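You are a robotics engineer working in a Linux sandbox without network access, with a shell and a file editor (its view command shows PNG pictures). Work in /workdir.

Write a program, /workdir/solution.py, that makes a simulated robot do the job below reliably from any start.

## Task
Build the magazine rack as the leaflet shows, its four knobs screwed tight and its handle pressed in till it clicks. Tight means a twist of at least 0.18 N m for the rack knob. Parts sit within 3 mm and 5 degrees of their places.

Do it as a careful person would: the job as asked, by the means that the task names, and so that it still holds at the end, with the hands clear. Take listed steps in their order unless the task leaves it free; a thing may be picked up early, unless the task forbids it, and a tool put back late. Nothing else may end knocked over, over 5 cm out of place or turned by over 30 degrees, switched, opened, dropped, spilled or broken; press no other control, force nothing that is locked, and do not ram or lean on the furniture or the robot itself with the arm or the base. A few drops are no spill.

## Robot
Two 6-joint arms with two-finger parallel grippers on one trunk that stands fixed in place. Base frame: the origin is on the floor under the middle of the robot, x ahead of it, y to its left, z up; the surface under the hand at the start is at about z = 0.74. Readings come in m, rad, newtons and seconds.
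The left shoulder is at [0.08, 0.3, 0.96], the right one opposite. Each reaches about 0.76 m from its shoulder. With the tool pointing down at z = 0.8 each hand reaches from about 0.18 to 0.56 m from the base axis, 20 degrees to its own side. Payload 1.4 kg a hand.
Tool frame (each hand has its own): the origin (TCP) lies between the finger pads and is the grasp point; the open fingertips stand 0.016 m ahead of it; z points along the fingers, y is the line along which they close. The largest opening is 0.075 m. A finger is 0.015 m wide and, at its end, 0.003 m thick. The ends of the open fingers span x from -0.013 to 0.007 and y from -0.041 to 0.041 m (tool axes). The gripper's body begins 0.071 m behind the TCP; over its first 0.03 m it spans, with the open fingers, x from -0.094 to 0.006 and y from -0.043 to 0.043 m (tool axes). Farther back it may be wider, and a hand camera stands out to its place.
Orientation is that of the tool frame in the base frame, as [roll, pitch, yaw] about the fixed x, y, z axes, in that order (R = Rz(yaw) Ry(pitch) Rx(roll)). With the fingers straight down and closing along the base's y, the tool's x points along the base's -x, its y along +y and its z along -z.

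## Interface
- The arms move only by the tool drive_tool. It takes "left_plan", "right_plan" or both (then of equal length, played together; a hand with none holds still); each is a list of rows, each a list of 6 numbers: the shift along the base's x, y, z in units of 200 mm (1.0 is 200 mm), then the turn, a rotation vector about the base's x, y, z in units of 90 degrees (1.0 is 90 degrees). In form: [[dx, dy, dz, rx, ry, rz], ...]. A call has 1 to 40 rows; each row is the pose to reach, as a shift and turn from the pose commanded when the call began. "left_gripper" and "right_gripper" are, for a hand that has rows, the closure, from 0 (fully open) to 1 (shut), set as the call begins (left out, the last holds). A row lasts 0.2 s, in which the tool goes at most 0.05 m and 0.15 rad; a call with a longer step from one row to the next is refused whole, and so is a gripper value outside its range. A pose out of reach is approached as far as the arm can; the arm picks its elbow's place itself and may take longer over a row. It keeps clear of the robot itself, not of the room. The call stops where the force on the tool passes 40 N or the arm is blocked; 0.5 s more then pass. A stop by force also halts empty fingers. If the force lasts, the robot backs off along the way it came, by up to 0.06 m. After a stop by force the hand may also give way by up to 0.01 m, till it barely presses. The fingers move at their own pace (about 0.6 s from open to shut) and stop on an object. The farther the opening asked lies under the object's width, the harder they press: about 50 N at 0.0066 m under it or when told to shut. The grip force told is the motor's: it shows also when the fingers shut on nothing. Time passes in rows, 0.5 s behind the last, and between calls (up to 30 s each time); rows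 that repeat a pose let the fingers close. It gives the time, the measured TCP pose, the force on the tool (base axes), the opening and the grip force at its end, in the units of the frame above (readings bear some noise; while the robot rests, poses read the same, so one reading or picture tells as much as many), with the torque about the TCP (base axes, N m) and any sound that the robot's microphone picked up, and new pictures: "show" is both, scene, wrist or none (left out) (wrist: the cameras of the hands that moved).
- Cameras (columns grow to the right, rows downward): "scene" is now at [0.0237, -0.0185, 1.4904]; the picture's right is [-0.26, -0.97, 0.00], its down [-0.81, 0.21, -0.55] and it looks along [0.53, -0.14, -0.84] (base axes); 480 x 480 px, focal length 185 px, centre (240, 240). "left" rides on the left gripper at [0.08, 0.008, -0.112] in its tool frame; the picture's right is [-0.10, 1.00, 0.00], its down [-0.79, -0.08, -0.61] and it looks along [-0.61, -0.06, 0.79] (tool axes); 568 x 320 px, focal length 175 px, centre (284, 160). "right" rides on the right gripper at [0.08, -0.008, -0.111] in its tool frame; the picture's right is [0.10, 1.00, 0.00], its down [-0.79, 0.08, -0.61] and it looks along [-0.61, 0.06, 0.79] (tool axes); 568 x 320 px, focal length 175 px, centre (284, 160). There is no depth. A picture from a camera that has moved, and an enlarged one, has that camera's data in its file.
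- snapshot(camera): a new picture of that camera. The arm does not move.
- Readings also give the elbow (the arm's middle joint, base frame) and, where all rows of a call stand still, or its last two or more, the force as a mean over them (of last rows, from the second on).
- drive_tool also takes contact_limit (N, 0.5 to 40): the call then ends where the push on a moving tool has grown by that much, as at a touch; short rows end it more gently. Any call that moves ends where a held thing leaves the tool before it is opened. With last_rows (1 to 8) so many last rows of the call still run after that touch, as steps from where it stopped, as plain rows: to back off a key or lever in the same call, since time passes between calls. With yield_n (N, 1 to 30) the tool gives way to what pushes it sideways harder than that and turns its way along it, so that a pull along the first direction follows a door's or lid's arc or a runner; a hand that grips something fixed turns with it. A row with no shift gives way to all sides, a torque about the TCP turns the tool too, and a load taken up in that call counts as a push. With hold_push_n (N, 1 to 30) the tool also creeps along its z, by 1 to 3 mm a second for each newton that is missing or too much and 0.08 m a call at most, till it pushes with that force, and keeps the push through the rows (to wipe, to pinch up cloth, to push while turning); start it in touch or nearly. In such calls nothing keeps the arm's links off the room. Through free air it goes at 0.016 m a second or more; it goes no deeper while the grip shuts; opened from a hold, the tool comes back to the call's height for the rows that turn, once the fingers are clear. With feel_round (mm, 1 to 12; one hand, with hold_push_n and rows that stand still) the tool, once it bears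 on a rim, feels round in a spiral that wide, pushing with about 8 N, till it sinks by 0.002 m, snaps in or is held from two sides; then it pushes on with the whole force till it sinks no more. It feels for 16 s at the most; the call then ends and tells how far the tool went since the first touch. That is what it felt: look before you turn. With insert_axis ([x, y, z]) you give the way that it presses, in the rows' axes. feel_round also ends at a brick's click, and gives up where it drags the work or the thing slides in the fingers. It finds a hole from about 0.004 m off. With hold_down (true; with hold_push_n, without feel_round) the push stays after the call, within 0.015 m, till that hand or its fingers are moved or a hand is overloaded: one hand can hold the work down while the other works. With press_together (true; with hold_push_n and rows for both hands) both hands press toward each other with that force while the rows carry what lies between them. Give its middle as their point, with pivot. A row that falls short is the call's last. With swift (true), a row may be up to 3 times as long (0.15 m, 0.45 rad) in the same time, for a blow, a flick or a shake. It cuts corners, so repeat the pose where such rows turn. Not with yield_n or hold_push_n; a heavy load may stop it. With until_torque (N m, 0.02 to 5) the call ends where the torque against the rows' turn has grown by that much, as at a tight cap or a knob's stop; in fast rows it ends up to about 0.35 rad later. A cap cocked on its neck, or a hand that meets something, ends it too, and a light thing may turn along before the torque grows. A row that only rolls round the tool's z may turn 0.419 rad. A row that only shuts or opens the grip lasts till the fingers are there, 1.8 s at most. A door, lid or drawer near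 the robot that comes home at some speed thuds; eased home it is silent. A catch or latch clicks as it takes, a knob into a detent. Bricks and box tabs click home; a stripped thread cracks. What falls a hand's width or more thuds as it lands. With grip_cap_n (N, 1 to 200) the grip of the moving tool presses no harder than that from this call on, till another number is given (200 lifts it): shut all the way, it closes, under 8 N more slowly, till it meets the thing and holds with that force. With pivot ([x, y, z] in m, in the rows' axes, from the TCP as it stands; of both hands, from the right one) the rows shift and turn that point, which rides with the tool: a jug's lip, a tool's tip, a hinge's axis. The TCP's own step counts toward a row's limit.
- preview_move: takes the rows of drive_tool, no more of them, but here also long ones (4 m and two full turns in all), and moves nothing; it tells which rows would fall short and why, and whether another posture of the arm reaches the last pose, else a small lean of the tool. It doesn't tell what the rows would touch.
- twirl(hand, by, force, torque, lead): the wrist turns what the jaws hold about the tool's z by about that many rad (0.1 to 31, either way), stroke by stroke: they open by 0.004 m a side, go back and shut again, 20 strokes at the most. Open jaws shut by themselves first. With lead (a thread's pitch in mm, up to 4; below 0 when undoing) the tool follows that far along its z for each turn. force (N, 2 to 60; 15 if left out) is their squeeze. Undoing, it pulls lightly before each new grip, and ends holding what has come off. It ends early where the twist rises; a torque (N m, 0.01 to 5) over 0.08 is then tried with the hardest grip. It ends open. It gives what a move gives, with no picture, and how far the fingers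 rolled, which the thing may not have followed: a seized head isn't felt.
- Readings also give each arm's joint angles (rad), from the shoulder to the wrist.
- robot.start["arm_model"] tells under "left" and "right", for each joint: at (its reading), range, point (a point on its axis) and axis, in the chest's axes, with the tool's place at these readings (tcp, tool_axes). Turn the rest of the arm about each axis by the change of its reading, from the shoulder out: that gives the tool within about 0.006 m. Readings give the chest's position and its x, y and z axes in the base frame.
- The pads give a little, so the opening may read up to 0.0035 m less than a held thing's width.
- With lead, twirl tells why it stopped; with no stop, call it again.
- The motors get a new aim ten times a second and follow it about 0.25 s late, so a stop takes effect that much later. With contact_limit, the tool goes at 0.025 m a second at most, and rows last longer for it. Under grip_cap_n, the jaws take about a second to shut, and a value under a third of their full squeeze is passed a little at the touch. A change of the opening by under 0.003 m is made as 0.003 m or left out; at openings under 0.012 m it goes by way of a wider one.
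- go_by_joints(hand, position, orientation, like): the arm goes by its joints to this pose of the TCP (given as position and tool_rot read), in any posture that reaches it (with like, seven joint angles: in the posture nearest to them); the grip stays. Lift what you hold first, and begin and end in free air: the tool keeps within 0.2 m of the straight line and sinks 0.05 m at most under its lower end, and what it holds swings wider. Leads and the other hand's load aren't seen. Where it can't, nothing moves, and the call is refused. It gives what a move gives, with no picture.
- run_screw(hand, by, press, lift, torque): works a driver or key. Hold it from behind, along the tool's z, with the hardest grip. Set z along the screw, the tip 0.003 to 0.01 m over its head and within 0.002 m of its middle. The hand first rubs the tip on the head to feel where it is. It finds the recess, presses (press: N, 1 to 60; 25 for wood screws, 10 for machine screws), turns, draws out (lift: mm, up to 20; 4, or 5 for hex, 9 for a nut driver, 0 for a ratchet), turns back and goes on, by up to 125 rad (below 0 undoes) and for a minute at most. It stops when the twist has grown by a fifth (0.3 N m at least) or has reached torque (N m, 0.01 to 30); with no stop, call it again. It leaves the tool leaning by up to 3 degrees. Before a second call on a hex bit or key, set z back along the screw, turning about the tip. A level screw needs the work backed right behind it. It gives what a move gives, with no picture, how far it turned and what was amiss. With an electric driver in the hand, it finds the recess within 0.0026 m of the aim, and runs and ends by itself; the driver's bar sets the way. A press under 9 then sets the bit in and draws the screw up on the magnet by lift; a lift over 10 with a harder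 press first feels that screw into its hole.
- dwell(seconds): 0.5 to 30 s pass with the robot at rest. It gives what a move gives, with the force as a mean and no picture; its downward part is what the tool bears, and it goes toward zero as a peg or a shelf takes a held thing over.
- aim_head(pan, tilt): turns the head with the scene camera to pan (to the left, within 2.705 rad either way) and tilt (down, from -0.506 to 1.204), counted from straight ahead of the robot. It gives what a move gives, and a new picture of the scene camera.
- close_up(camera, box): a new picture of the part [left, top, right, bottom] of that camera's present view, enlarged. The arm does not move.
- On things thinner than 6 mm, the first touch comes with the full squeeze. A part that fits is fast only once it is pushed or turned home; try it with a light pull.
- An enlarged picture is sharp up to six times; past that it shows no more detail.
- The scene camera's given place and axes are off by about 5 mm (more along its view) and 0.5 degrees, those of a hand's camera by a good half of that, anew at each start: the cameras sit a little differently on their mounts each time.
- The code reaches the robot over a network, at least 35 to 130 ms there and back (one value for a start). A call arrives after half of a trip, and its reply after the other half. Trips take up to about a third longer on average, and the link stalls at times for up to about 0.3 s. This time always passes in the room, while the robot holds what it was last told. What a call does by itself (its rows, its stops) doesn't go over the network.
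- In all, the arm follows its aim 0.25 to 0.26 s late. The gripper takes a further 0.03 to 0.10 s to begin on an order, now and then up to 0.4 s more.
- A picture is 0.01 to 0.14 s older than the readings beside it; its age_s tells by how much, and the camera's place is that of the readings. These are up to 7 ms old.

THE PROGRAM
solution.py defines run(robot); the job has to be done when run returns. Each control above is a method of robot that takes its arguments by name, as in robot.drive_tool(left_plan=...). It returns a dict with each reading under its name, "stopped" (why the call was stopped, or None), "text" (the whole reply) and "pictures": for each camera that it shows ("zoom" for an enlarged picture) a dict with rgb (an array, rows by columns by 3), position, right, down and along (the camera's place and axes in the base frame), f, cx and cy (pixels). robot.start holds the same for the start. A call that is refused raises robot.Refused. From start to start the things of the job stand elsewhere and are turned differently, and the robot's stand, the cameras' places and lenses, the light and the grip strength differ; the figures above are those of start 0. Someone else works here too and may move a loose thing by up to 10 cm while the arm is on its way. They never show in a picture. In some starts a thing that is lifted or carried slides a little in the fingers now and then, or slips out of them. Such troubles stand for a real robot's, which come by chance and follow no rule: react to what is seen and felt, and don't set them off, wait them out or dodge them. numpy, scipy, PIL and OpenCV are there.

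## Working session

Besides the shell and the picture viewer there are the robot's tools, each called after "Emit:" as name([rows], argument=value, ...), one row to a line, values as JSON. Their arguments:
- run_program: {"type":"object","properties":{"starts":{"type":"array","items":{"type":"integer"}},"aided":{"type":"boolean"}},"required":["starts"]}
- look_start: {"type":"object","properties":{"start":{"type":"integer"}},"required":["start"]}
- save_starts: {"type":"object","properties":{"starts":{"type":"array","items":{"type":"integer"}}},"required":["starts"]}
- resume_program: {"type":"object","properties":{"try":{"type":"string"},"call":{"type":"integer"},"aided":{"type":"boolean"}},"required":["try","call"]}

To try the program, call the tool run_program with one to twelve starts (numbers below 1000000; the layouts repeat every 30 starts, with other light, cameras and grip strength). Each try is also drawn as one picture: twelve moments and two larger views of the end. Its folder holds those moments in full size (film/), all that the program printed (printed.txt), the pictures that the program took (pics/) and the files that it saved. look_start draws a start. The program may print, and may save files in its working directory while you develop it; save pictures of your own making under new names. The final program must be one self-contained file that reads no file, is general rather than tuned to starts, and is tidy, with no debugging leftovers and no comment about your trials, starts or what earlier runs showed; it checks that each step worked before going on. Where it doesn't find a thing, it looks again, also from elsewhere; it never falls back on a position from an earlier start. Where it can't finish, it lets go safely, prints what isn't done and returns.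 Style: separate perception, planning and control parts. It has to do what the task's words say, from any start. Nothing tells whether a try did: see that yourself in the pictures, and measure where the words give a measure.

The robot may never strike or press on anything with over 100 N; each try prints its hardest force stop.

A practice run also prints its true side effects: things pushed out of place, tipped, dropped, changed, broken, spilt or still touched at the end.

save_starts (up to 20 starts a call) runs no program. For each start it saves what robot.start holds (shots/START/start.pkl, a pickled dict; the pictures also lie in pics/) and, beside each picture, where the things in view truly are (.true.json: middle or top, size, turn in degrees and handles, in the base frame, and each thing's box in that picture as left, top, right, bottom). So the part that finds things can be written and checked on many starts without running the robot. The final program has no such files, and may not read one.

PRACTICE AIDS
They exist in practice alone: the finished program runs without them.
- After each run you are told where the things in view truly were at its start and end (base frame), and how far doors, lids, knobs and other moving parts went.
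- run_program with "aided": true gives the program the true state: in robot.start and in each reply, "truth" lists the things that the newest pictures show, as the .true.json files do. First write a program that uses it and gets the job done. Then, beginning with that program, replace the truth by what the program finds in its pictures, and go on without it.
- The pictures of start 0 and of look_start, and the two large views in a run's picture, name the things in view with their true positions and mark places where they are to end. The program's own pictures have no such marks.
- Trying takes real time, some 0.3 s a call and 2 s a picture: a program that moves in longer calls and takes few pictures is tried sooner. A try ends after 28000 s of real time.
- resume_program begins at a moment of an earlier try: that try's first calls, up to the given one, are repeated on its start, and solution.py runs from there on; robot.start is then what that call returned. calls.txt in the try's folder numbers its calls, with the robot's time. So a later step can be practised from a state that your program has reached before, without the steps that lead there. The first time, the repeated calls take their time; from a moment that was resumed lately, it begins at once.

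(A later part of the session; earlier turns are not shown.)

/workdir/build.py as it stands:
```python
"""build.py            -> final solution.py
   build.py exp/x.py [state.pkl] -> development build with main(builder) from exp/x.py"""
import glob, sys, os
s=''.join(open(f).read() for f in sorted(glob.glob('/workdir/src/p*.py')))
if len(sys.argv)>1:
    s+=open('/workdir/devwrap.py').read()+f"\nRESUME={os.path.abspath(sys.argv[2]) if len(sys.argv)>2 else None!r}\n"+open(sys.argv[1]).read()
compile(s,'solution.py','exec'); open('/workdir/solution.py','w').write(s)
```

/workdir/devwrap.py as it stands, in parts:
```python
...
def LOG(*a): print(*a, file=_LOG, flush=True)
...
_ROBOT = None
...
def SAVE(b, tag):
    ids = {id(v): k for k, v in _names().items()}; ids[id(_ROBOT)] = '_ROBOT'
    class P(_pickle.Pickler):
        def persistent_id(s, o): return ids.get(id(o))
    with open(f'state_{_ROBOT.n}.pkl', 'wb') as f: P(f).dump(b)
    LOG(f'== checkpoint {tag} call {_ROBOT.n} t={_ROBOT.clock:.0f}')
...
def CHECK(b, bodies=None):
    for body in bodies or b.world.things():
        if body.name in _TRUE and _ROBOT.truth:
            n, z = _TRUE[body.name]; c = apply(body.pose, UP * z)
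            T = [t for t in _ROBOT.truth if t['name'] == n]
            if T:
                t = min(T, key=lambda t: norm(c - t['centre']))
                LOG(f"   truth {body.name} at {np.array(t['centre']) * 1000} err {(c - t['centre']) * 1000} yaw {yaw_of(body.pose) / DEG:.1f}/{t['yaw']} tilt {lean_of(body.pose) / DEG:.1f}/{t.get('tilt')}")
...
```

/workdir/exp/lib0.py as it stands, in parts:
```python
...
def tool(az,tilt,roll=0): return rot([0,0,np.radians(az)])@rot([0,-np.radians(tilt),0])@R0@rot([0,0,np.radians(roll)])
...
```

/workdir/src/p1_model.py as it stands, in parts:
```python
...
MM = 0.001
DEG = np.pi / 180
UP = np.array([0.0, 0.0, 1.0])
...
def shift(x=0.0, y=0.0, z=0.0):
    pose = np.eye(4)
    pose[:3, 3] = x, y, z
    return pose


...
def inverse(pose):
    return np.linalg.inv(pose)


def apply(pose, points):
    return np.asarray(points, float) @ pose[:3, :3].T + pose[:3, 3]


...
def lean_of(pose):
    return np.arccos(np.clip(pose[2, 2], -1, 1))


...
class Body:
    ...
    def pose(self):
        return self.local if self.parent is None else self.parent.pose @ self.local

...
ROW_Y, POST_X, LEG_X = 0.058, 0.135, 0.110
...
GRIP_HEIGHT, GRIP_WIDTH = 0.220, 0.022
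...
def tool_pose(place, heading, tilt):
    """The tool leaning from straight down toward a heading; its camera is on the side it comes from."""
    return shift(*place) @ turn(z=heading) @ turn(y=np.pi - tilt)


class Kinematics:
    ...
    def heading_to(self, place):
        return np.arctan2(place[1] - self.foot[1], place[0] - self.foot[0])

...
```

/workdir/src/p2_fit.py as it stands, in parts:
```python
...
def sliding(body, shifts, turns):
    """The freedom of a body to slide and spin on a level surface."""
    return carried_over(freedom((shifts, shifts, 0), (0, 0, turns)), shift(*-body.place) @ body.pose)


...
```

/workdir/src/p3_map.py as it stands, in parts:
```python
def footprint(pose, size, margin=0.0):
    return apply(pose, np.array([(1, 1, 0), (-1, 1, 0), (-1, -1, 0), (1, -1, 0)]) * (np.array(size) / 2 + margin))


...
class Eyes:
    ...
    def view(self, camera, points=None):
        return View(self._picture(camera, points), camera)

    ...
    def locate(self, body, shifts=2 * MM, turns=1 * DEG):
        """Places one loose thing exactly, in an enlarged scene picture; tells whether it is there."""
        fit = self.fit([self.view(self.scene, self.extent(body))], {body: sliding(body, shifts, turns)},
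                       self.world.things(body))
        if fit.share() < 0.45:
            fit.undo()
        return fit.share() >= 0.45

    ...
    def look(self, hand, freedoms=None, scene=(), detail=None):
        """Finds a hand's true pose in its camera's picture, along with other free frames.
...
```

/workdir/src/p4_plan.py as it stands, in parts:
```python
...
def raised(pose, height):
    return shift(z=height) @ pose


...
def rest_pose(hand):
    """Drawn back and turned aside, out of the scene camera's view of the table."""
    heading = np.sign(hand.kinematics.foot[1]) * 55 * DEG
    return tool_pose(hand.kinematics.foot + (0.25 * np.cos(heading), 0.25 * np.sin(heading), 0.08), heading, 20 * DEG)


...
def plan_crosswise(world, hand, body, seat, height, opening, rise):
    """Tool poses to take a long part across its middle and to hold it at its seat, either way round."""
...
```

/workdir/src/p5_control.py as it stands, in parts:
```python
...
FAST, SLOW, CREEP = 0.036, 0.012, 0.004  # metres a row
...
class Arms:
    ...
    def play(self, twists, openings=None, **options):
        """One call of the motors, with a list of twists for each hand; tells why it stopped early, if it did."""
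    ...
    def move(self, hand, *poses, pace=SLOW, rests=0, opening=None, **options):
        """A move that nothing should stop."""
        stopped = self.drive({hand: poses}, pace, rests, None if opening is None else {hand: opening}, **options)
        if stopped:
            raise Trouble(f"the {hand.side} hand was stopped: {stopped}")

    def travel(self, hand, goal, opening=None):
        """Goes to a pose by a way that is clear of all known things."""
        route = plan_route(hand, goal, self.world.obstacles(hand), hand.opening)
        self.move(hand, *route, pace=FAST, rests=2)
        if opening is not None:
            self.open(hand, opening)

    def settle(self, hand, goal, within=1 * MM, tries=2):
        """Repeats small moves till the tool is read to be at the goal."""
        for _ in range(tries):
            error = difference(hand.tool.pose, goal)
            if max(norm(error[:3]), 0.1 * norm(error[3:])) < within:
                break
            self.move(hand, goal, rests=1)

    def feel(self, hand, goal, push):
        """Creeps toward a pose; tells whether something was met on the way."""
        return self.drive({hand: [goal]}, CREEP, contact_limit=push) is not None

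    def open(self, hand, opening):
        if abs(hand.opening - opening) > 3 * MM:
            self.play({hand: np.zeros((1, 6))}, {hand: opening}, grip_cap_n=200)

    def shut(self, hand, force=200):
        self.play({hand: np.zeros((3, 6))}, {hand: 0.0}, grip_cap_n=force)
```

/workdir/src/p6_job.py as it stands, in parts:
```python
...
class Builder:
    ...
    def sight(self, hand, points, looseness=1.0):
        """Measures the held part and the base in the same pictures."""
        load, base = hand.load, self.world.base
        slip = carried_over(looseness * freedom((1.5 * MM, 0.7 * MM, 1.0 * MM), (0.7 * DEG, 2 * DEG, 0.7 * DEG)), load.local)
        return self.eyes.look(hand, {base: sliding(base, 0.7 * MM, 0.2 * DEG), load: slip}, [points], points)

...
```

```bash
cd /workdir && cat dev.py ed.py layouts.py py && cat exp/a8.py && ls runs exp && nproc && free -g
```

```text
import glob, pickle, sys, time, os
import numpy as np
np.set_printoptions(suppress=True,precision=4,linewidth=170)
for _f in sorted(glob.glob('/workdir/src/p*.py')): exec(compile(open(_f).read(),_f,'exec'))
def overlay(fit,scale=2):
    ims=[]
    for v in fit.views:
        im=cv2.resize(v.rgb.clip(0,255).astype(np.uint8),None,fx=scale,fy=scale,interpolation=cv2.INTER_CUBIC)
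        for o in fit.outlines:
            if o.view is v:
                for p,m in zip(v.project(o.points())[0],o.matched):
                    cv2.circle(im,tuple(int(x) for x in (((p+.5)*scale-.5)*16).round()),16,(0,255,255) if m else (255,0,0),-1,cv2.LINE_AA,4)
        ims.append(im)
    return ims
def show(ims,out='pics/m1.png',cols=2,scale=1.):
    from mont import mont; from PIL import Image
    mont([Image.fromarray(i) for i in ims],out,cols,scale)
def tw(x): return np.r_[x[:3]*1000,np.degrees(x[3:])].round(2)
import json
_ROBOT=None
def LOAD(path):
    class U(pickle.Unpickler):
        def persistent_load(s,k): return globals()[k]
    return U(open(path,'rb')).load()
def PIC(f):
    j=json.load(open(f[:-4]+'.json')); j['rgb']=cv2.imread(f)[...,::-1]; return j
def sub(path,old,new,count=1):
    path='/workdir/src/'+path if '/' not in path else path
    s=open(path).read()
    assert s.count(old)>=1 and (count==0 or s.count(old)==count),(path,s.count(old),old[:70])
    open(path,'w').write(s.replace(old,new))
def between(path,a,b,new):
    path='/workdir/src/'+path if '/' not in path else path
    s=open(path).read(); assert s.count(a)==1,(s.count(a),a); i=s.index(a); j=s.index(b,i+len(a)) if b else len(s)
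    open(path,'w').write(s[:i]+new+s[j:])
from dev import *
from lay import things
def make(s):
    W=World({h:Hand(h,[.06,y,.96]) for h,y in(('left',.3),('right',-.3))});T=things(s)
    for h in W.hands.values(): h.camera.local=shift(.08,0,-.11);h.set(rest_pose(h),.04)
    P=lambda t:on_table(*t['centre'][:2],t['yaw']*DEG);G=lambda n:[t for t in T if t['name']==n]
    W.base.put(P(G('magazine rack base')[0]));W.stand.put(P(G('rack handle')[0]))
    for b,t in zip(W.rails+W.knobs,G('rack rail')+G('rack knob')): b.put(P(t))
    sp=G('spindle');R=turn(z=sp[0]['yaw']*DEG);X=apply(inverse(R),[t['centre'] for t in sp]);c=apply(R,(X.min(0)+X.max(0))/2);W.tray.put(on_table(*c[:2],sp[0]['yaw']*DEG))
    p=pickle.load(open(f'shots/{s}/start.pkl','rb'))['pictures']['scene'];top=TopView([View(p,Body('s',pose=camera_pose(p)))],0)
    W.table.local,W.table.shape=find_table(top);W.leaflet.local,W.leaflet.shape=find_leaflet(top,W.table);W.missing=[]
    return W
def draw(W,im=None,col=None):
    if im is None: im=np.full((300,480,3),255,np.uint8)
    for b in W.things()+[W.table]:
        poly(im,footprint(b.pose,b.shape.size),col or (0,0,0))
    poly(im,apply(W.leaflet.pose,W.leaflet.shape.solids[0].corners[[0,2,6,4]]),(150,150,150))
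    return im
def poly(im,X,col): cv2.polylines(im,[np.c_[240-X[:,1]*350,360-X[:,0]*350].astype(np.int32)],True,col,1)
#!/bin/bash
PYTHONPATH=/workdir:$PYTHONPATH OMP_NUM_THREADS=1 OPENBLAS_NUM_THREADS=1 exec python3 "$@"
from layouts import *
ims=[]
for s in range(20):
    W=make(s);im=draw(W);t=time.time();way=plan_base_way(W);g=way[-1]
    out=f'{s} goal {g[:2,3].round(3)} {yaw_of(g)/DEG:.0f} n={len(way)} '
    try:
        for k in knobs_in_the_way(W,way):
            h,a,b=plan_knob_move(W,k,way);k.put(b@inverse(a)@k.pose);out+=f'{h.side[0]}{180-lean_of(a)/DEG:.0f} '
        for p in way: poly(im,footprint(p,BASE_SIZE),(200,200,255))
        while way:
            gr,n=plan_drag(W,way);out+=f'| drag {n} '+' '.join(f'{180-lean_of(x)/DEG:.0f}' for x in gr.values());W.base.put(way[n-1]);way=way[n:]
        draw(W,im,(255,0,0))
        if yaw_of(W.base.pose)<0: W.base.put(W.base.pose@turn(z=np.pi))
        out+=' sp';L,Rh=W.hands['left'],W.hands['right']
        for seat in sorted(SPINDLE_HOLES,key=lambda p:(p[1],p[0])):
            sp,a,b=plan_spindle(W,L,seat);sp.put(W.base.pose@shift(*seat,SPINDLE_FLOOR),W.base);out+=f' {180-lean_of(a)/DEG:.0f}'
        out+=' rail'
        for r,y in zip(W.rails,(-ROW_Y,ROW_Y)):
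            a,seat=plan_crosswise(W,Rh,r,W.base.pose@shift(0,y,POST_TOP),.019,.038,.05);r.put(seat,W.base);out+=f' {180-lean_of(a)/DEG:.0f}'
        a,seat=plan_crosswise(W,Rh,W.handle,W.base.pose@shift(0,0,.006),GRIP_HEIGHT,.045,.055);out+=f' handle {180-lean_of(a)/DEG:.0f}'
        out+=' studs '+str([round(max(h.kinematics.margin(tool_pose(apply(W.base.pose,(*p,.19)),h.kinematics.heading_to(apply(W.base.pose,(*p,.19))),0)) for h in W.hands.values()).item(),2) for p in POSTS])
    except Trouble as e: out+=' !!'+str(e)
    print(out,round(time.time()-t));cv2.putText(im,str(s),(5,20),0,.6,(0,0,0));ims.append(im)
show(ims,cols=4)
exp:
a1.py
a10.py
a11.py
a2.py
a3.py
a4.py
a5.py
a6.py
a7.py
a8.py
a9.py
cum.py
e1.py
e2.py
e3.py
lib0.py
m1.py
m2.py
m3.py
m4.py
m5.py
m6.py

runs:
002_start0
003_start0
004_start0
005_start12
005_start15
005_start4
005_start5
005_start8
006_start17
007_start17
008_start17
009_start17
010_start17
011_start17
012_start17
013_start17
014_start17
2
               total        used        free      shared  buff/cache   available
Mem:               3           0           3           0           0           3
Swap:              0           0           0
```

```bash
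cd /workdir && ls runs/014_start17 runs/014_start17/film && tail -30 runs/014_start17/log.txt | cut -c1-330; cat exp/m6.py; cat lay.py
```

```text
runs/014_start17:
calls.txt
film
film.png
fits
log.txt
pics
printed.txt
solution.py
state_452.pkl
state_504.pkl

runs/014_start17/film:
00_475s.png
01_475s.png
02_501s.png
03_501s.png
04_529s.png
05_529s.png
06_560s.png
07_560s.png
08_591s.png
09_591s.png
10_609s.png
11_609s.png
   centre [-0.  -2.2 -0.   0.1  0.1 -0.5] knob z 2.2 [([0.373, 0.006, 0.823], -89.0), ([0.318, -0.129, 0.91], -148.0)]
#485 572s  {'swift': True, 'grip_cap_n': 12, 'until_torque': 0.2, 'right_gripper': 1.0} R 12r [  -0.9    0.8    1.7   -8.1   -0.1 -177.2] p[ 318.4 -132.8  920.1] F[ 4.7  4.2 -0.8] T[0.01, 0.06, 0.09] w26.0 g15  
#486 575s  {'swift': True, 'right_gripper': 0.49} R 11r [  0.7  -0.5  -2.    8.1  -0.1 177.3] p[ 318.8 -136.1  918.6] F[ 1.4  1.5 -0.3] T[-0.01, 0.02, -0.04] w38.1 g0  
   fits/487 0.1s [(213, 229)] right hand[-0.2 -0.4  0.1  0.1  0.  -0.1](0, 0) base[-0.1  0.   0.   0.   0.   0. ](186, 198) knob[ 0.   0.  -0.6  0.   0.   0. ](17, 22)
   centre [-0.1 -1.7  0.2  0.   0.3 -0.2] knob z 1.6 [([0.373, 0.006, 0.823], -89.0), ([0.318, -0.129, 0.909], 49.0)]
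#488 579s  {'swift': True, 'grip_cap_n': 12, 'until_torque': 0.2, 'right_gripper': 1.0} R 12r [  -0.7    0.3    1.9   -8.2   -0.1 -177.4] p[ 318.7 -132.8  919.6] F[5.8 5.7 0.3] T[-0.1, 0.11, 0.02] w26.3 g14  
#489 582s  {'swift': True, 'right_gripper': 0.49} R 11r [  0.5  -0.7  -2.1   8.1  -0.1 177.2] p[ 317.9 -136.3  918.4] F[2.5 1.8 1.2] T[-0.02, 0.01, -0.07] w38.4 g0  
   fits/490 0.1s [(207, 221)] right hand[ 0.  -0.2 -0.2  0.1  0.   0.2](0, 0) base[-0.1 -0.4  0.   0.   0.   0.3](182, 195) knob[ 0.   0.  -0.7  0.   0.   0. ](15, 22)
   centre [-1.9 -1.7  0.8  0.3 -0.2 -0.5] knob z 0.8 [([0.374, 0.006, 0.823], -89.0), ([0.319, -0.13, 0.909], -129.0)]
#491 585s  {'swift': True, 'grip_cap_n': 12, 'until_torque': 0.2, 'right_gripper': 1.0} R 12r [   0.7    0.2    1.6   -8.2    0.1 -177.1] p[ 319.6 -133.9  920.1] F[ 5.6  3.9 -0.4] T[-0.07, 0.05, 0.08] w25.8 g10  
#492 588s  {'swift': True, 'right_gripper': 0.49} R 11r [  0.6  -0.4  -2.7   8.2   0.1 177.3] p[ 320.2 -137.   918.8] F[ 3.7  2.  -0.7] T[-0.01, -0.01, -0.06] w37.8 g0  
   fits/493 0.1s [(212, 225)] right hand[-0.3 -0.1  0.1 -0.  -0.  -0.1](0, 0) base[ 0.1  0.2  0.   0.   0.  -0.2](184, 194) knob[ 0.   0.  -0.5  0.   0.   0. ](19, 22)
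   centre [ 0.7 -2.5  1.8  0.2 -0.1 -0.5] knob z 0.3 [([0.374, 0.006, 0.823], -89.0), ([0.319, -0.13, 0.908], 76.0)]
#494 591s  {'swift': True, 'grip_cap_n': 12, 'until_torque': 0.2, 'right_gripper': 1.0} R 12r [  -1.1    0.8    1.4   -8.1    0.1 -177.3] p[ 319.6 -133.2  919.4] F[4.7 3.8 1. ] T[-0.09, 0.03, 0.16] w26.3 g10  
#495 594s  {'swift': True, 'right_gripper': 0.49} R 11r [  0.5  -0.6  -2.4   7.9  -0.1 177.2] p[ 319.4 -136.   917.1] F[ 0.9  0.7 -0.8] T[0.03, -0.04, -0.01] w38.4 g0  
   fits/496 0.2s [(208, 224)] right hand[-0.2 -0.4  0.2  0.1  0.  -0. ](0, 0) base[ 0.  -0.1  0.   0.   0.   0. ](180, 194) knob[ 0.   0.  -0.1  0.   0.   0. ](16, 21)
   centre [ 0.1 -1.2  0.6  0.1  0.  -0.4] knob z 0.3 [([0.374, 0.006, 0.823], -89.0), ([0.319, -0.13, 0.908], -9.0)]
#497 597s  {'swift': True, 'grip_cap_n': 12, 'until_torque': 0.2, 'right_gripper': 1.0} R 12r [  -0.5    0.3    1.8   -8.1   -0.1 -177.3] p[ 318.9 -133.6  917.9] F[4.5 2.3 3. ] T[-0.03, 0.13, 0.1] w26.0 g11  
#498 600s  {'swift': True, 'right_gripper': 0.49} R 11r [  0.6  -0.6  -1.6   8.   -0.  177.3] p[ 318.8 -137.3  916.2] F[3.6 4.1 0.3] T[-0.03, -0.03, -0.04] w38.1 g0  
   fits/499 0.2s [(211, 229)] right hand[ 0.5  0.1 -0.2 -0.   0.1  0.2](0, 0) base[-1.3  0.7  0.   0.   0.   0. ](185, 199) knob[0. 0. 0. 0. 0. 0.](18, 22)
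   centre [-0.1 -1.9 -0.1  0.2 -0.1 -0.6] knob z 0.3 [([0.374, 0.006, 0.823], -89.0), ([0.318, -0.13, 0.908], -14.0)]
#500 603s  {'swift': True, 'grip_cap_n': 12, 'until_torque': 0.2, 'right_gripper': 1.0} R 12r [  -1.     0.     1.8   -8.     0.2 -177.1] p[ 318.6 -134.3  919.4] F[4.4 2.7 0.6] T[0.07, -0.04, 0.05] w26.0 g10  
#501 606s  {'swift': True, 'right_gripper': 0.49} R 11r [  0.6  -0.4  -2.2   8.1  -0.4 177.2] p[ 318.9 -137.7  915.9] F[4.2 2.4 0.3] T[-0.03, 0.05, -0.05] w38.1 g0  
   fits/502 0.2s [(214, 229)] right hand[-0.5 -0.5 -0.5  0.1 -0.1 -0.1](0, 0) base[-0.2  0.8  0.   0.   0.  -0.1](185, 198) knob[0.  0.  0.3 0.  0.  0. ](17, 22)
   centre [ 0.5 -1.8 -0.3  0.3  0.1 -0.4] knob z 0.6 [([0.373, 0.005, 0.823], -89.0), ([0.318, -0.131, 0.908], -15.0)]
#503 609s  {'swift': True, 'grip_cap_n': 12, 'until_torque': 0.2, 'right_gripper': 1.0} R 12r [  -1.6   -0.1    1.5   -8.1    0.1 -177.4] p[ 318.5 -134.8  917.7] F[4.2 2.7 1.4] T[-0.05, -0.02, 0.05] w26.0 g11  
   fits/504 0.2s [(176, 187)] right hand[ 0.3 -1.5 -1.   0.4  0.1  0. ](0, 0) base[ 0.3  0.7  0.   0.   0.  -0.4](167, 178) knob[ 0.   0.  -0.8  0.   0.   0. ](14, 20)
   end -0.2 [{'name': 'magazine rack base', 'centre': [0.373, 0.005, 0.823], 'size': [0.31, 0.156, 0.166], 'yaw': -89.0, 'tilt': 0, 'foot_top_z': [0.74, 0.906]}, {'name': 'rack knob', 'centre': [0.317, -0.131, 0.908], 'size': [0.027, 0.027, 0.022], 'yaw': -15.0, 'tilt': 0, 'foot_top_z': [0.897, 0.919]}]
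== checkpoint down call 504 t=609
real time {'drive_tool': (46, 212), 'close_upscene': (3, 3), 'snapshotright': (24, 24), 'close_upright': (1, 1)} cpu 11 sim 609.2
def main(b):
    W,arms,h,L=b.world,b.arms,b.right,b.left; base=W.base
    knob=min(W.knobs,key=lambda k:abs(k.place[1]+.46))
    b.reach_round(h,knob,knob_grip(h,knob.place,0,W.obstacles(h,[knob]))[1],KNOB_OPENING,.05)
    b.eyes.look(h,{knob:freedom(2*MM)},[],b.eyes.extent(knob)); CHECK(b,[knob]); LOG(TW(to_twist(inverse(h.tool.pose)@knob.pose)))
    arms.shut(h); b.eyes.look(h,{knob:freedom(2*MM)},[],b.eyes.extent(knob)); CHECK(b,[knob]); LOG(TW(to_twist(inverse(h.tool.pose)@knob.pose)))
    knob.put(knob.pose,h.tool); h.load=knob; arms.move(h,raised(h.tool.pose,.05))
    b.eyes.look(h,{knob:freedom(2*MM)},[],b.eyes.extent(knob)); CHECK(b,[knob]); LOG(TW(to_twist(inverse(h.tool.pose)@knob.pose)))
    arms.travel(h,tool_pose((.42,-.05,1.08),70*DEG,90*DEG)); arms.open(L,.075)
    arms.travel(L,tool_pose((.42,.05,1.06),-80*DEG,60*DEG))
    for tilt in (90,0):
        arms.travel(h,tool_pose((.42,-.05,1.08) if tilt else (.36,-.1,1.01),70*DEG if tilt else 10*DEG,(tilt or 15)*DEG))
        v=b.eyes.view(L.camera,footprint(shift(*knob.place),(.03,.03,0))); cv2.imwrite(f'k{tilt}.png',v.rgb[...,::-1])
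import json, numpy as np, pickle
import cv2
def things(s):
    out=[]
    for c in ('scene','left','right'):
        for t in json.load(open(f'shots/{s}/pics/000_{c}.true.json'))['things']:
            if not any(o['name']==t['name'] and o['centre']==t['centre'] for o in out): out.append(t)
    return out
if __name__=='__main__':
  ims=[]
  for s in range(20):
    T=things(s)
    st=pickle.load(open(f'shots/{s}/start.pkl','rb'))
    print(s, st['chest position'], st['head pan, tilt'], st['left_position'], st['right_position'], st['pictures']['scene']['f'], st['pictures']['left']['f'])
    for n in ('magazine rack base','rack rail','rack handle','rack knob'):
        print('   ',n,[(t['centre'],t['yaw']) if n!='rack knob' else t['centre'][:2] for t in T if t['name']==n], set(tuple(t['size']) for t in T if t['name']==n))
    sp=[t for t in T if t['name']=='spindle']
    print('    sp',len(sp),np.mean([t['centre'] for t in sp],0).round(3),sp[0]['yaw'],sp[0]['size'], [t['name'] for t in T if t['name'] not in('magazine rack base','rack rail','rack handle','rack knob','spindle')])
    im=np.full((260,480,3),255,np.uint8)
    def P(x,y): return (int(240-y*380),int(330-x*380))
    for t in T:
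        c=np.array(t['centre'][:2]);a=np.radians(t['yaw']);R=np.array([[np.cos(a),-np.sin(a)],[np.sin(a),np.cos(a)]])
        pts=[P(*(c+R@(np.array(t['size'][:2])*k/2))) for k in np.array([[1,1],[1,-1],[-1,-1],[-1,1]])]
        col={'magazine rack base':(0,0,128),'rack rail':(0,128,0),'rack handle':(255,0,0),'rack knob':(0,160,220),'spindle':(0,0,0)}.get(t['name'],(255,0,255))
        cv2.polylines(im,[np.array(pts)],True,col,1)
    for y in (.3,-.3): cv2.circle(im,P(.06,y),int(.55*380),(200,200,200),1)
    cv2.putText(im,str(s),(5,20),0,.6,(0,0,0)); cv2.rectangle(im,(0,0),(479,259),(0,0,0))
    ims.append(im)
  cv2.imwrite('pics/lay.png',np.vstack([np.hstack(ims[i:i+4]) for i in range(0,20,4)]))
```

View /workdir/start0/pics/000_scene.png

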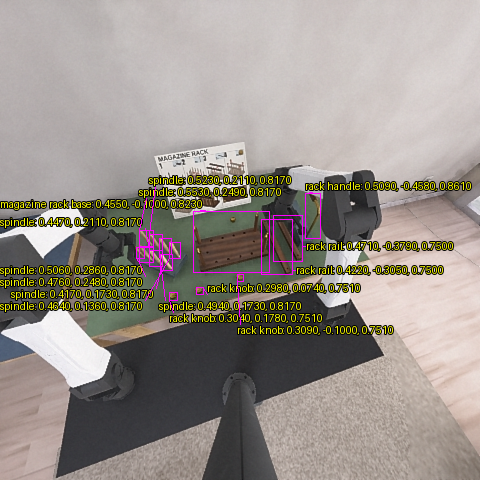

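```bash
cd /workdir && tail -3 runs/014_start17/calls.txt | cut -c1-200 && cat > exp/m7.py <<'EOF'
def main(b):
    W,arms,h=b.world,b.arms,b.right; base=W.base
    knob=[k for k in W.knobs if k.parent is base][0]
    place=apply(knob.pose,UP*.02); ahead=h.kinematics.heading_to(place)
    def at(a,z=.020): return tool_pose(apply(knob.pose,UP*z),a,0)
    def T(): LOG('      ',[(t['centre'],t['yaw']) for t in _ROBOT.truth if t['name']=='rack knob' and t['centre'][2]>.8 or 'base' in t['name']], 'J6',arms.reply['right_joint angles'][-1])
    arms.open(h,.04)
    arms.move(h,*[at(ahead+a) for a in np.linspace(-1.6,1.2,12)],pace=FAST,rests=1)
    b.eyes.look(h,{base:sliding(base,2*MM,.7*DEG)}); arms.settle(h,at(ahead+1.2))
    LOG('free turning')
    for a in (1.1,1.0,.9): arms.move(h,at(ahead+a),rests=3)
    arms.shut(h); b.eyes.view(h.camera); T()
    for a in np.arange(.83,-.2,-.07):
        arms.move(h,at(ahead+a),rests=3); b.eyes.view(h.camera); T()
        if arms.reply['right_wrist_torque'][2]>.55: break
    arms.open(h,.04); arms.play({h:np.zeros((3,6))}); b.eyes.look(h,{base:sliding(base,3*MM,1.5*DEG)}); T()
    arms.move(h,raised(h.tool.pose,.04)); arms.travel(h,rest_pose(h)); b.eyes.locate(base)
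    SAVE(b,'tight')
    handle=W.handle
    take,seat=plan_crosswise(W,h,handle,base.pose@shift(0,0,.006),GRIP_HEIGHT,.045,.055)
    seat=inverse(base.pose)@seat; LOG('tilt',180-lean_of(take)/DEG)
    b.take(h,handle,take,.045,GRIP_WIDTH,.06)
    holding=lambda z: raised(base.pose@seat,z)@inverse(handle.local)
    marks=[(x,0,0) for x in (-LEG_X,LEG_X)]
    off=lambda: (1000*(apply(handle.pose,marks)-apply(base.pose@seat,marks))).ravel()
    points=np.vstack([footprint(base.pose@seat,(.26,.04,0))+UP*z for z in (0,.27)])
    arms.travel(h,holding(.035)); SAVE(b,'over')
    for z in (.026,.022,.022):
        b.sight(h,points,1.5); LOG(off()); CHECK(b,[handle,base]); arms.move(h,holding(z),rests=1)
    b.sight(h,points); LOG(off()); CHECK(b,[handle,base])
    for push in (9,15,30):
        arms.feel(h,holding(-.012),push); LOG(off()); b.sight(h,points); LOG(off()); CHECK(b,[handle,base])
        if off()[2]>14: break
EOF
./py build.py exp/m7.py runs/014_start17/state_504.pkl
```

```text
502 606.0 s snapshot
503 609.2 s drive_tool
504 609.2 s snapshot
```

Emit:
resume_program(try="014_start17", call=504, aided=true)

```text
start 17: the program ran to its end; ended at 678 s after 76 calls; force stops 0; side effects: rack handle is still touched; picture: runs/015_start17/film.png
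truly, at the start (base frame, m): magazine rack base middle [0.535, -0.026, 0.823], turned -85.0 degrees; spindle middle [0.491, 0.424, 0.817], turned -113.0 degrees; spindle middle [0.472, 0.38, 0.817], turned -113.0 degrees; spindle middle [0.454, 0.336, 0.817], turned -113.0 degrees; spindle middle [0.435, 0.291, 0.817], turned -113.0 degrees; spindle middle [0.546, 0.4, 0.817], turned -113.0 degrees; spindle middle [0.528, 0.356, 0.817], turned -113.0 degrees; spindle middle [0.509, 0.312, 0.817], turned -113.0 degrees; spindle middle [0.49, 0.268, 0.817], turned -113.0 degrees; rack rail middle [0.504, -0.231, 0.75], turned 3.0 degrees; rack rail middle [0.495, -0.277, 0.75], turned 0.0 degrees; rack knob middle [0.539, 0.204, 0.751], turned 171.0 degrees; rack knob middle [0.343, 0.107, 0.751], turned -15.0 degrees; rack knob middle [0.413, 0.184, 0.751], turned 21.0 degrees; rack knob middle [0.38, -0.099, 0.751], turned -46.0 degrees; rack handle middle [0.443, -0.381, 0.861], turned -8.0 degrees
truly, at the end (base frame, m): magazine rack base middle [0.373, 0.005, 0.823], turned -89.0 degrees; spindle middle [0.314, 0.031, 0.818], turned -114.0 degrees; spindle middle [0.316, -0.023, 0.818], turned -100.0 degrees; spindle middle [0.429, 0.086, 0.818], turned -177.0 degrees; spindle middle [0.431, -0.021, 0.818], turned -167.0 degrees; spindle middle [0.314, 0.085, 0.818], turned 166.0 degrees; spindle middle [0.316, -0.077, 0.818], turned 170.0 degrees; spindle middle [0.43, 0.033, 0.818], turned -105.0 degrees; spindle middle [0.432, -0.075, 0.818], turned -168.0 degrees; rack rail middle [0.43, 0.005, 0.887], turned 91.0 degrees; rack rail middle [0.315, 0.003, 0.887], turned 91.0 degrees; rack knob middle [0.539, 0.204, 0.751], turned 171.0 degrees;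 rack knob middle [0.351, 0.216, 0.751], turned 7.0 degrees; rack knob middle [0.317, -0.131, 0.908], turned -29.0 degrees; rack handle middle [0.373, 0.005, 0.864], turned 91.0 degrees; spindle holder middle [0.491, 0.346, 0.756], turned -113.0 degrees
```

```bash
cd /workdir && cut -c1-250 runs/015_start17/log.txt | sed 's/  */ /g'
```

```text
#505 610s {'right_gripper': 0.47} R 1r [0. 0. 0. 0. 0. 0.] p[ 317.8 -135.5 917.3] F[3. 1.4 1.2] T[0.02, 0.0, 0.02] w40.0 g0 
#506 615s R 23r [ 0.7 1.5 -4.1 6.7 -0.1 160.1] p[ 317.4 -135.5 914.5] F[1.2 1.2 0.9] T[0.01, 0.0, -0.02] w40.0 g0 
 fits/507 0.2s [(158, 170)] right hand[-0.1 -0.7 -0. 0.2 0. 0.2](0, 0) base[-0.6 -0.4 0. 0. 0. 0.1](156, 166)
free turning
#508 617s R 6r [-0.5 -1.3 0.9 -0.3 0.4 -5.5] p[ 316.8 -137.1 915.9] F[-2.9 -1.5 -1.2] T[-0.01, 0.02, 0.03] w40.0 g0 
#509 619s R 6r [ 0.4 0.4 -0.2 -0.3 0.1 -5.8] p[ 317.5 -136.7 914.7] F[-2.6 -2. -0.6] T[-0.01, 0.01, 0.04] w40.0 g0 
#510 621s R 6r [ 0.2 0.3 0.2 -0.3 0.1 -5.7] p[ 317.7 -136.1 915.1] F[-3.1 -1.6 -0.6] T[0.02, -0.02, 0.06] w40.0 g0 
#511 622s {'right_gripper': 1.0} R 3r [0. 0. 0. 0. 0. 0.] p[ 317.9 -136.1 915. ] F[-0.7 1. 1.8] T[-0.03, -0.1, 0.05] w25.5 g51 
 [([0.373, 0.005, 0.823], -89.0), ([0.317, -0.131, 0.908], -15.0)] J6 -0.81
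#513 624s R 5r [ 0.1 0.2 0.1 -0.2 0.1 -4.1] p[ 318.1 -136.2 915.2] F[-4.5 -1.3 -0.7] T[-0.15, -0.24, 0.27] w25.5 g51 
 [([0.373, 0.005, 0.823], -89.0), ([0.317, -0.131, 0.908], -18.0)] J6 -0.77
#515 625s R 5r [ 0. 0.2 0.1 -0.2 -0. -4.5] p[ 318.1 -136. 915.4] F[-5.5 -1.6 0.7] T[-0.07, -0.2, 0.38] w25.8 g51 
 [([0.373, 0.005, 0.823], -89.0), ([0.317, -0.131, 0.908], -22.0)] J6 -0.705
#517 627s R 5r [ 0.1 0.1 0.1 -0.1 -0.1 -4.5] p[ 318.1 -135.9 915.5] F[-2.7 -1.1 0.1] T[0.05, 0.16, 0.45] w25.8 g51 
 [([0.373, 0.005, 0.823], -89.0), ([0.317, -0.131, 0.908], -25.0)] J6 -0.649
#519 629s R 6r [ 0.1 0.2 0.1 -0. -0.2 -6. ] p[ 318.8 -135.1 915.6] F[-2.7 -0.4 0.5] T[-0.06, -0.01, 0.47] w26.0 g50 
 [([0.373, 0.005, 0.823], -89.0), ([0.317, -0.131, 0.908], -26.0)] J6 -0.555
#521 630s R 5r [-0.1 -0.2 0.1 -0.2 -0. -4. ] p[ 319.3 -134.6 915.5] F[-3.6 0.7 0.6] T[-0.09, -0.1, 0.38] w26.0 g51 
 [([0.373, 0.005, 0.823], -89.0), ([0.317, -0.131, 0.908], -26.0)] J6 -0.476
#523 632s R 5r [-0.3 -0.3 0.2 -0.3 0. -3.7] p[ 319.4 -134.1 915.7] F[-3. 1. -0.2] T[-0.09, -0.17, 0.27] w26.0 g51 
 [([0.373, 0.005, 0.823], -89.0), ([0.317, -0.131, 0.908], -26.0)] J6 -0.41
#525 634s R 5r [-0.3 -0.5 0.1 -0.3 0.1 -3.6] p[ 319.1 -134.4 915.7] F[-2.3 -0.2 0.8] T[0.03, -0.02, 0.15] w25.8 g51 
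 [([0.373, 0.005, 0.823], -89.0), ([0.317, -0.131, 0.908], -26.0)] J6 -0.347
#527 635s R 5r [-0.2 -0.4 0.1 -0.3 0.1 -3.6] p[ 318.4 -134.9 915.9] F[-4.3 -2.1 -2.7] T[0.05, -0.09, 0.12] w25.5 g51 
 [([0.373, 0.005, 0.823], -89.0), ([0.317, -0.131, 0.908], -26.0)] J6 -0.291
#529 637s R 5r [ 0. -0.2 0.1 -0.1 0.1 -3.8] p[ 318.4 -135.1 916. ] F[-3.7 -1. -3.5] T[-0.07, -0.14, 0.34] w25.5 g51 
 [([0.373, 0.005, 0.823], -89.0), ([0.317, -0.131, 0.908], -26.0)] J6 -0.25
#531 639s R 5r [ 0. -0.2 0.1 -0.2 0. -4.1] p[ 318.8 -135.6 916. ] F[ 0.6 3.1 -1.1] T[-0.18, -0.13, 0.5] w25.5 g51 
 [([0.373, 0.005, 0.823], -89.0), ([0.317, -0.131, 0.908], -27.0)] J6 -0.206
#533 640s R 5r [-0.1 -0. 0.1 -0.3 -0. -4.4] p[ 318.9 -135.4 916. ] F[-5.3 -1.7 -3.7] T[0.13, -0.05, 0.62] w25.5 g52 
 [([0.373, 0.005, 0.823], -89.0), ([0.317, -0.131, 0.908], -29.0)] J6 -0.15
#535 641s {'right_gripper': 0.47} R 1r [0. 0. 0. 0. 0. 0.] p[ 317.6 -134.6 916.4] F[ 3.3 1.9 -0.3] T[0.05, 0.0, 0.08] w39.5 g0 
#536 642s R 3r [0. 0. 0. 0. 0. 0.] p[ 317.5 -134.7 916.4] F[2.7 1.9 0.3] T[0.07, 0.02, 0.04] w39.5 g0 
 fits/537 0.1s [(160, 178)] right hand[-1.7 0.4 0.3 -0. -0.3 -0. ](0, 0) base[ 0.3 0.2 0. 0. 0. -0.2](137, 154)
 [([0.373, 0.005, 0.823], -89.0), ([0.317, -0.131, 0.908], -29.0)] J6 -0.093
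#538 644s R 4r [-0.2 -0.2 40.2 0.1 -0.1 -0. ] p[ 316.9 -135.4 955.8] F[ 3.7 0.9 -0.8] T[0.05, 0.03, 0.02] w39.5 g0 
#539 648s R 16r [-111.2 -356.1 79. -4.1 -21.7 -91.8] p[ 202.1 -493.5 1033.4] F[ 0.7 0.3 -0.1] T[0.01, 0.04, 0.02] w39.5 g0 
 fits/540 0.1s [(328, 343)] base[-1.3 1.6 0. 0. 0. 0. ](328, 343)
== checkpoint tight call 540 t=648
tilt 30.0
#541 649s {'right_gripper': 0.4} R 1r [0. 0. 0. 0. 0. 0.] p[ 202. -493.4 1033.2] F[ 0.6 -1.3 2. ] T[0.02, 0.02, 0.01] w44.5 g0 
#542 652s R 10r [238.5 113.6 -13.2 -5. -9.4 46.8] p[ 440.8 -379. 1020.6] F[-4.8 0.2 -2.4] T[-0.03, 0.04, -0.01] w44.5 g0 
 fits/544 0.2s [(275, 319), (99, 108)] right hand[ 1. 0.7 -0.8 -0.6 0.1 0.2](0, 0) handle stand[ 0.1 -0. 0. 0. 0. 0. ](330, 375)
#545 653s R 2r [ 3.2 -0.7 0.2 -0.7 -0.4 0.1] p[ 445.2 -379.3 1021.1] F[-3.6 0.1 -2.5] T[0.03, 0.02, -0.02] w44.5 g0 
#546 655s R 6r [ -0. -0. -55. -0. -0.1 0. ] p[ 446.7 -378.9 968.1] F[ 0.1 -0.6 2.6] T[0.04, 0.05, 0.01] w44.5 g0 
 fits/548 0.3s [(235, 277), (85, 102)] right hand[ 0.2 -0.4 -0.1 -0.3 0.1 0.3](0, 0) handle stand[ 0. 0. 0. 0. 0. -0.](271, 323)
#549 656s R 2r [-0.5 0.6 -5.4 -0.1 -0.1 0.1] p[ 446.7 -379.2 961.6] F[ 3.2 -0.3 1.1] T[0.02, 0.06, -0.02] w44.5 g0 
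#550 657s R 2r [-0.5 0.2 -0.1 -0. -0. 0.1] p[ 446.1 -379.1 961.6] F[ 0.2 0.5 -0.4] T[0.02, 0.04, -0.03] w44.5 g0 
#551 658s {'right_gripper': 1.0} R 3r [0. 0. 0. 0. 0. 0.] p[ 446.4 -379.5 962.1] F[-4.1 1.1 -0.3] T[-0.01, -0.08, -0.01] w21.3 g50 
#552 660s R 6r [ 0.7 -0.5 60.5 -0. 0. -0.1] p[ 445.1 -379.7 1021.6] F[-5. 1.5 -4.7] T[-0.01, -0.06, -0.03] w21.3 g51 
#553 666s R 21r [-71.8 380.9 -22.8 2. -0.2 98.7] p[374.6 -2.6 998.6] F[ 1.2 1.4 -0.5] T[-0.02, 0.04, 0.0] w21.3 g51 
== checkpoint over call 553 t=666
 fits/556 0.6s [(470, 535), (175, 197), (151, 181)] right hand[ 1.2 -0.1 -1. 0.1 0.3 0.2](214, 283) base[-0.1 -0.3 0. 0. 0. 0. ](492, 519) handle[-0.3 0.9 -1.9 0.3 0.2 0.1](214, 283)
[ 0.3 -8.6 34.3 -0.1 -8.7 30.3]
 truth handle at [374. -2. 895.] err [ 4.1 -6.8 -1.2] yaw 90.6/91.0 tilt 1.1/1
 truth base at [373. 5. 823.] err [ 4.4 -7.2 0. ] yaw 90.5/-89.0 tilt 0.0/0
#557 667s R 2r [-0.7 1.6 -6.8 1. 0.1 -0. ] p[374.7 -1.5 990.9] F[4.8 3. 1.3] T[-0.04, 0.03, 0.02] w21.3 g51 
 fits/560 0.5s [(488, 543), (164, 184), (162, 184)] right hand[ 0.6 0. 0.2 -0.1 0.1 0. ](234, 283) base[ 0. -0. 0. 0. 0. 0.](489, 519) handle[-0.1 0.2 -0.3 0.1 0.1 -0.1](234, 283)
[ 0.1 -5.6 25.3 -0.5 -5.6 22.5]
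 truth handle at [374. 1. 887.] err [ 4. -7.3 -1.6] yaw 90.7/91.0 tilt 0.8/1
 truth base at [373. 5. 823.] err [ 4.5 -7.2 0. ] yaw 90.5/-89.0 tilt 0.0/0
#561 669s R 2r [-0.3 0.5 -2.7 0.4 -0.2 -0.1] p[374.3 -0.5 987.6] F[1.9 1.9 0.4] T[-0.08, 0.01, 0.02] w21.3 g51 
 fits/564 0.8s [(495, 547), (169, 190), (167, 190)] right hand[ 0.9 -0.3 -0.4 0. 0. 0.1](238, 286) base[-0. 0. 0. 0. 0. 0.](502, 533) handle[ 0. -0.7 0. -0.2 0. -0. ](238, 286)
[ 1. -3.1 21. 0.6 -3.1 20.1]
 truth handle at [373. 2. 883.] err [ 5.2 -6.8 -0.9] yaw 90.6/91.0 tilt 0.2/0
 truth base at [373. 5. 823.] err [ 4.4 -7.2 0. ] yaw 90.5/-89.0 tilt 0.0/0
#565 671s R 2r [-0.5 0.9 0.5 0.1 0.1 0. ] p[373.7 -0.6 988.3] F[4.5 1.8 0.2] T[-0.03, 0.02, 0.02] w21.3 g51 
 fits/568 0.6s [(492, 543), (176, 193), (174, 193)] right hand[ 0.9 -0.2 -0.4 0. 0. 0.1](240, 288) base[ 0. 0.1 0. 0. 0. -0. ](508, 532) handle[-0.3 0.1 0. 0. 0.3 -0.1](240, 288)
[ 0.8 -3.3 22.2 0.9 -3.3 20.6]
 truth handle at [373. 2. 884.] err [ 5.1 -6.7 -1.1] yaw 90.5/91.0 tilt 0.4/0
 truth base at [373. 5. 823.] err [ 4.4 -7.2 0. ] yaw 90.5/-89.0 tilt 0.0/0
#569 674s {'contact_limit': 9} R 9r [ -0.4 0.5 -33.8 0.4 -0. 0.1] p[374.1 2.8 967.8] F[-2.5 -1. -0.5] T[0.08, -0.03, -0.01] w21.3 g51 STOP row 9 (righ 
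[ 2.2 3.5 -0.2 3. 3.4 1.8]
 fits/572 0.5s [(477, 538), (185, 207), (183, 207)] right hand[ 0.2 -0. -0.8 0. 0. 0. ](227, 287) base[-0. -0.1 0. 0. 0. 0. ](529, 558) handle[-4.3 2.5 0.3 0.6 0.9 0.1](227, 287)
[-0.3 -0. 2.7 -0.1 -0. 1.6]
 truth handle at [373. 5. 865.] err [ 4.8 -6.6 -1.3] yaw 90.5/91.0 tilt 0.4/0
 truth base at [373. 5. 823.] err [ 4.5 -7.2 0. ] yaw 90.5/-89.0 tilt 0.0/0
#573 676s {'contact_limit': 15} R 4r [ -0.8 -1.1 -13.8 0.3 -0.2 0.1] p[373.6 2.5 966.1] F[-4.6 -6.5 -2.4] T[0.22, 0.04, 0.11] w21.3 g51 STOP row 4 (righ heard: snap
[1.4 1. 0.1 1.5 1. 0.3]
 fits/576 0.5s [(473, 537), (179, 204), (179, 204)] right hand[ 0.6 -0.4 -0.4 0.1 0.1 0.1](226, 286) base[ 0. -0. 0. 0. 0. -0.](520, 556) handle[-1. 1.8 0.4 0.5 0.2 -0. ](226, 286)
[ 0. -0.2 1. 0.4 -0.2 0.7]
 truth handle at [373. 5. 864.] err [ 4.9 -7.2 -1.6] yaw 90.4/91.0 tilt 0.2/0
 truth base at [373. 5. 823.] err [ 4.5 -7.2 0. ] yaw 90.5/-89.0 tilt 0.0/0
#577 678s {'contact_limit': 30} R 4r [ -0.7 -0.2 -12.5 0.2 -0.2 0.1] p[373.5 3. 963.4] F[-1. -5.9 19.8] T[0.05, -0.09, 0.06] w21.3 g51 
[ 1.5 2.7 -3.1 1.9 2.7 -1.1]
 fits/580 0.5s [(455, 528), (175, 206), (179, 206)] right hand[-1.5 -0.4 -2.3 0.3 -0.2 -0. ](198, 278) base[ 0.1 -0.2 0. 0. 0. 0. ](528, 561) handle[-3.9 2.5 0.4 0.6 0.8 0.1](198, 278)
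[0.1 0.1 1. 0.2 0.1 0.9]
 truth handle at [373. 5. 864.] err [ 5.1 -6.9 -1.6] yaw 90.5/91.0 tilt 0.1/0
 truth base at [373. 5. 823.] err [ 4.7 -7.1 0. ] yaw 90.5/-89.0 tilt 0.0/0
real time {'drive_tool': (36, 100), 'snapshotright': (29, 29), 'close_upscene': (10, 11), 'close_upright': (1, 1)} cpu 8 sim 678.1
```

```bash
cd /workdir && grep -h -o "heard[^|]*" runs/*/log.txt | sort | uniq -c; sed 's/  */ /g' runs/014_start17/log.txt | cut -c1-200 | sed -n 10,42p; git init -q 2>/dev/null; printf 'runs\nshots\npics\n' > .gitignore; git add -A >/dev/null 2>&1; git -c user.name=a -c user.email=a@b commit -qm draft; git log --oneline | head -2
```

```text
      1 heard: snap
      1 heard: thud
#442 499s R 25r [-36.1 347.6 126.6 1.5 -0.3 101.5] p[ 318.1 -110. 937.1] F[-2. -1.8 -0.3] T[-0.07, 0.0, 0.02] w25.5 g51 
 fits/443 0.1s [(139, 149)] right hand[-0.9 -1.1 0.5 0.3 -0.1 -0.1](15, 18)
[ 0.4 25.3 20.6 -0.5 -0.8 -0.1] [ -0.7 -0.7 20.3 45.8 174.1 0. ]
 truth knob at [ 317. -105. 930.] err [ 5.7 -5.5 -1.4] yaw 101.4/-2.0 tilt 0.9/2
 truth base at [374. 7. 823.] err [ 5. -7.3 0. ] yaw 90.6/-89.0 tilt 0.0/0
#444 501s {'contact_limit': 15} R 7r [ -1.7 -0.2 -25.4 0.5 0.7 -0.2] p[ 316.9 -112.6 915.3] F[-3.4 -3.2 1. ] T[-0.01, -0.01, 0.0] w25.5 g51 STOP row 7 (righ 
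 fits/445 0.1s [(136, 150)] right hand[-0.3 -0.1 0. 0.1 -0. -0.2](12, 19)
rail [-0.8 23. -1.2 -0.1 -0.4 -0.1]
 truth knob at [ 316. -107. 908.] err [ 5.6 -5.9 -1.2] yaw 101.4/-2.0 tilt 0.4/1
#446 503s R 5r [ 0.6 -22.8 13.9 0.3 0.5 0.1] p[ 318.3 -132.8 927.9] F[3.8 4.3 1. ] T[-0.04, -0.02, -0.05] w25.5 g51 
 fits/449 0.3s [(80, 88), (131, 149), (118, 126)] right hand[-0.8 -0.3 0.8 -0. -0. 0.1](31, 56) knob[-0.8 1.2 0. 0. 0. 0. ](31, 56)
[-0.6 1.7 11.7 -0.1 0.4 -0.2] [ 0.6 -0. 19.1 45.8 174.1 0. ]
 truth knob at [ 317. -127. 920.] err [ 4.9 -7.2 -0.3] yaw 101.3/-2.0 tilt 0.4/0
#450 504s R 2r [ 0.7 -0.2 -0.9 0. -0.2 0.1] p[ 318.7 -134. 927.1] F[ 2.3 3.2 -0.2] T[-0.06, 0.02, -0.05] w25.5 g51 
#451 506s {'contact_limit': 15} R 3r [-0. -0.2 -9.7 0.1 -0.1 0.1] p[ 318.5 -134.2 920.5] F[4.1 3.5 8.8] T[0.03, -0.06, -0.02] w25.5 g51 
 fits/452 0.1s [(113, 123)] right hand[ 0. -0.6 -0.6 0.2 -0. -0. ](16, 19)
touch [ 0.1 -0.1 5.6 -0.1 0.2 -0.1]
 truth knob at [ 318. -129. 914.] err [ 4.6 -7.1 -0.4] yaw 101.4/-2.0 tilt 0.2/0
== checkpoint on stud call 452 t=506
[np.float64(0.19), np.float64(0.45), np.float64(0.47), np.float64(0.48), np.float64(0.47), np.float64(0.45), np.float64(0.43), np.float64(0.41), np.float64(0.4), np.float64(0.39), np.float64(0.39), np
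#453 510s R 18r [ -3. -1.6 -1.1 -6.2 0.2 -131.5] p[ 317.9 -132.1 919.4] F[5.5 2.1 8.3] T[-0.23, 0.23, 0.05] w25.5 g51 
 fits/454 0.1s [(181, 190)] right hand[-1.1 -3.2 -1.3 0.5 -0.1 -0.1](15, 19)
turned [ -0.9 1.6 5.7 0.5 0.6 -131.2]
 truth knob at [ 318. -129. 914.] err [ 3.6 -5.4 -0.3] yaw -29.7/-133.0 tilt 0.6/0
 truth base at [373. 7. 823.] err [ 6. -7.3 0. ] yaw 90.6/-89.0 tilt 0.0/0
#455 511s {'right_gripper': 0.47} R 1r [0. 0. 0. 0. 0. 0.] p[ 317.5 -133.5 917.7] F[0.7 1.1 1.9] T[0.06, 0.0, 0.02] w39.5 g0 
#456 514s {'swift': True, 'right_gripper': 0.49} R 11r [ 2.7 1.7 2.2 7.5 -0.9 177.2] p[ 319.8 -135. 918.4] F[3.5 2. 0.2] T[-0.05, 0.01, -0.05] w39.5 g0 
 fits/457 0.1s [(208, 217)] right hand[ 0. -1. 0.3 0.2 0. 0.1](0, 0) base[ 0.6 -0.6 0. 0. 0. 0.2](185, 193) knob[ 0. 0. -0.1 0. 0. 0. ](19, 22)
 centre [ 1. -1.2 -3.6 0.5 -0.3 -0.2] knob z 5.4 [([0.373, 0.007, 0.823], -89.0), ([0.318, -0.129, 0.914], -133.0)]
#458 517s {'swift': True, 'grip_cap_n': 12, 'until_torque': 0.2, 'right_gripper': 1.0} R 12r [ -1.9 -0.9 4.3 -7.6 0.5 -177.2] p[ 318.5 -132.5 922.8] F[3.9 3.5 0.8] T[-0.03, 0.01, 0.06] w26.6 g8 
#459 520s {'swift': True, 'right_gripper': 0.49} R 11r [ 0.9 -0.7 -1.6 8.1 -0. 177.3] p[ 318.6 -136.8 920.7] F[2.8 3.3 0.9] T[-0.08, 0.03, -0.06] w37.5 g0 
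 fits/460 0.1s [(214, 224)] right hand[ 0.2 -0.6 0.2 0.1 0.1 0.2](0, 0) base[-0.3 -0.2 0. 0. 0. -0. ](184, 192) knob[ 0. 0. -0.2 0. 0. 0. ](19, 22)
 centre [-0.1 -2.4 -1.2 0.2 0. -0.4] knob z 5.2 [([0.373, 0.007, 0.823], -89.0), ([0.318, -0.129, 0.913], 69.0)]bash: git: command not found
bash: git: command not found
```

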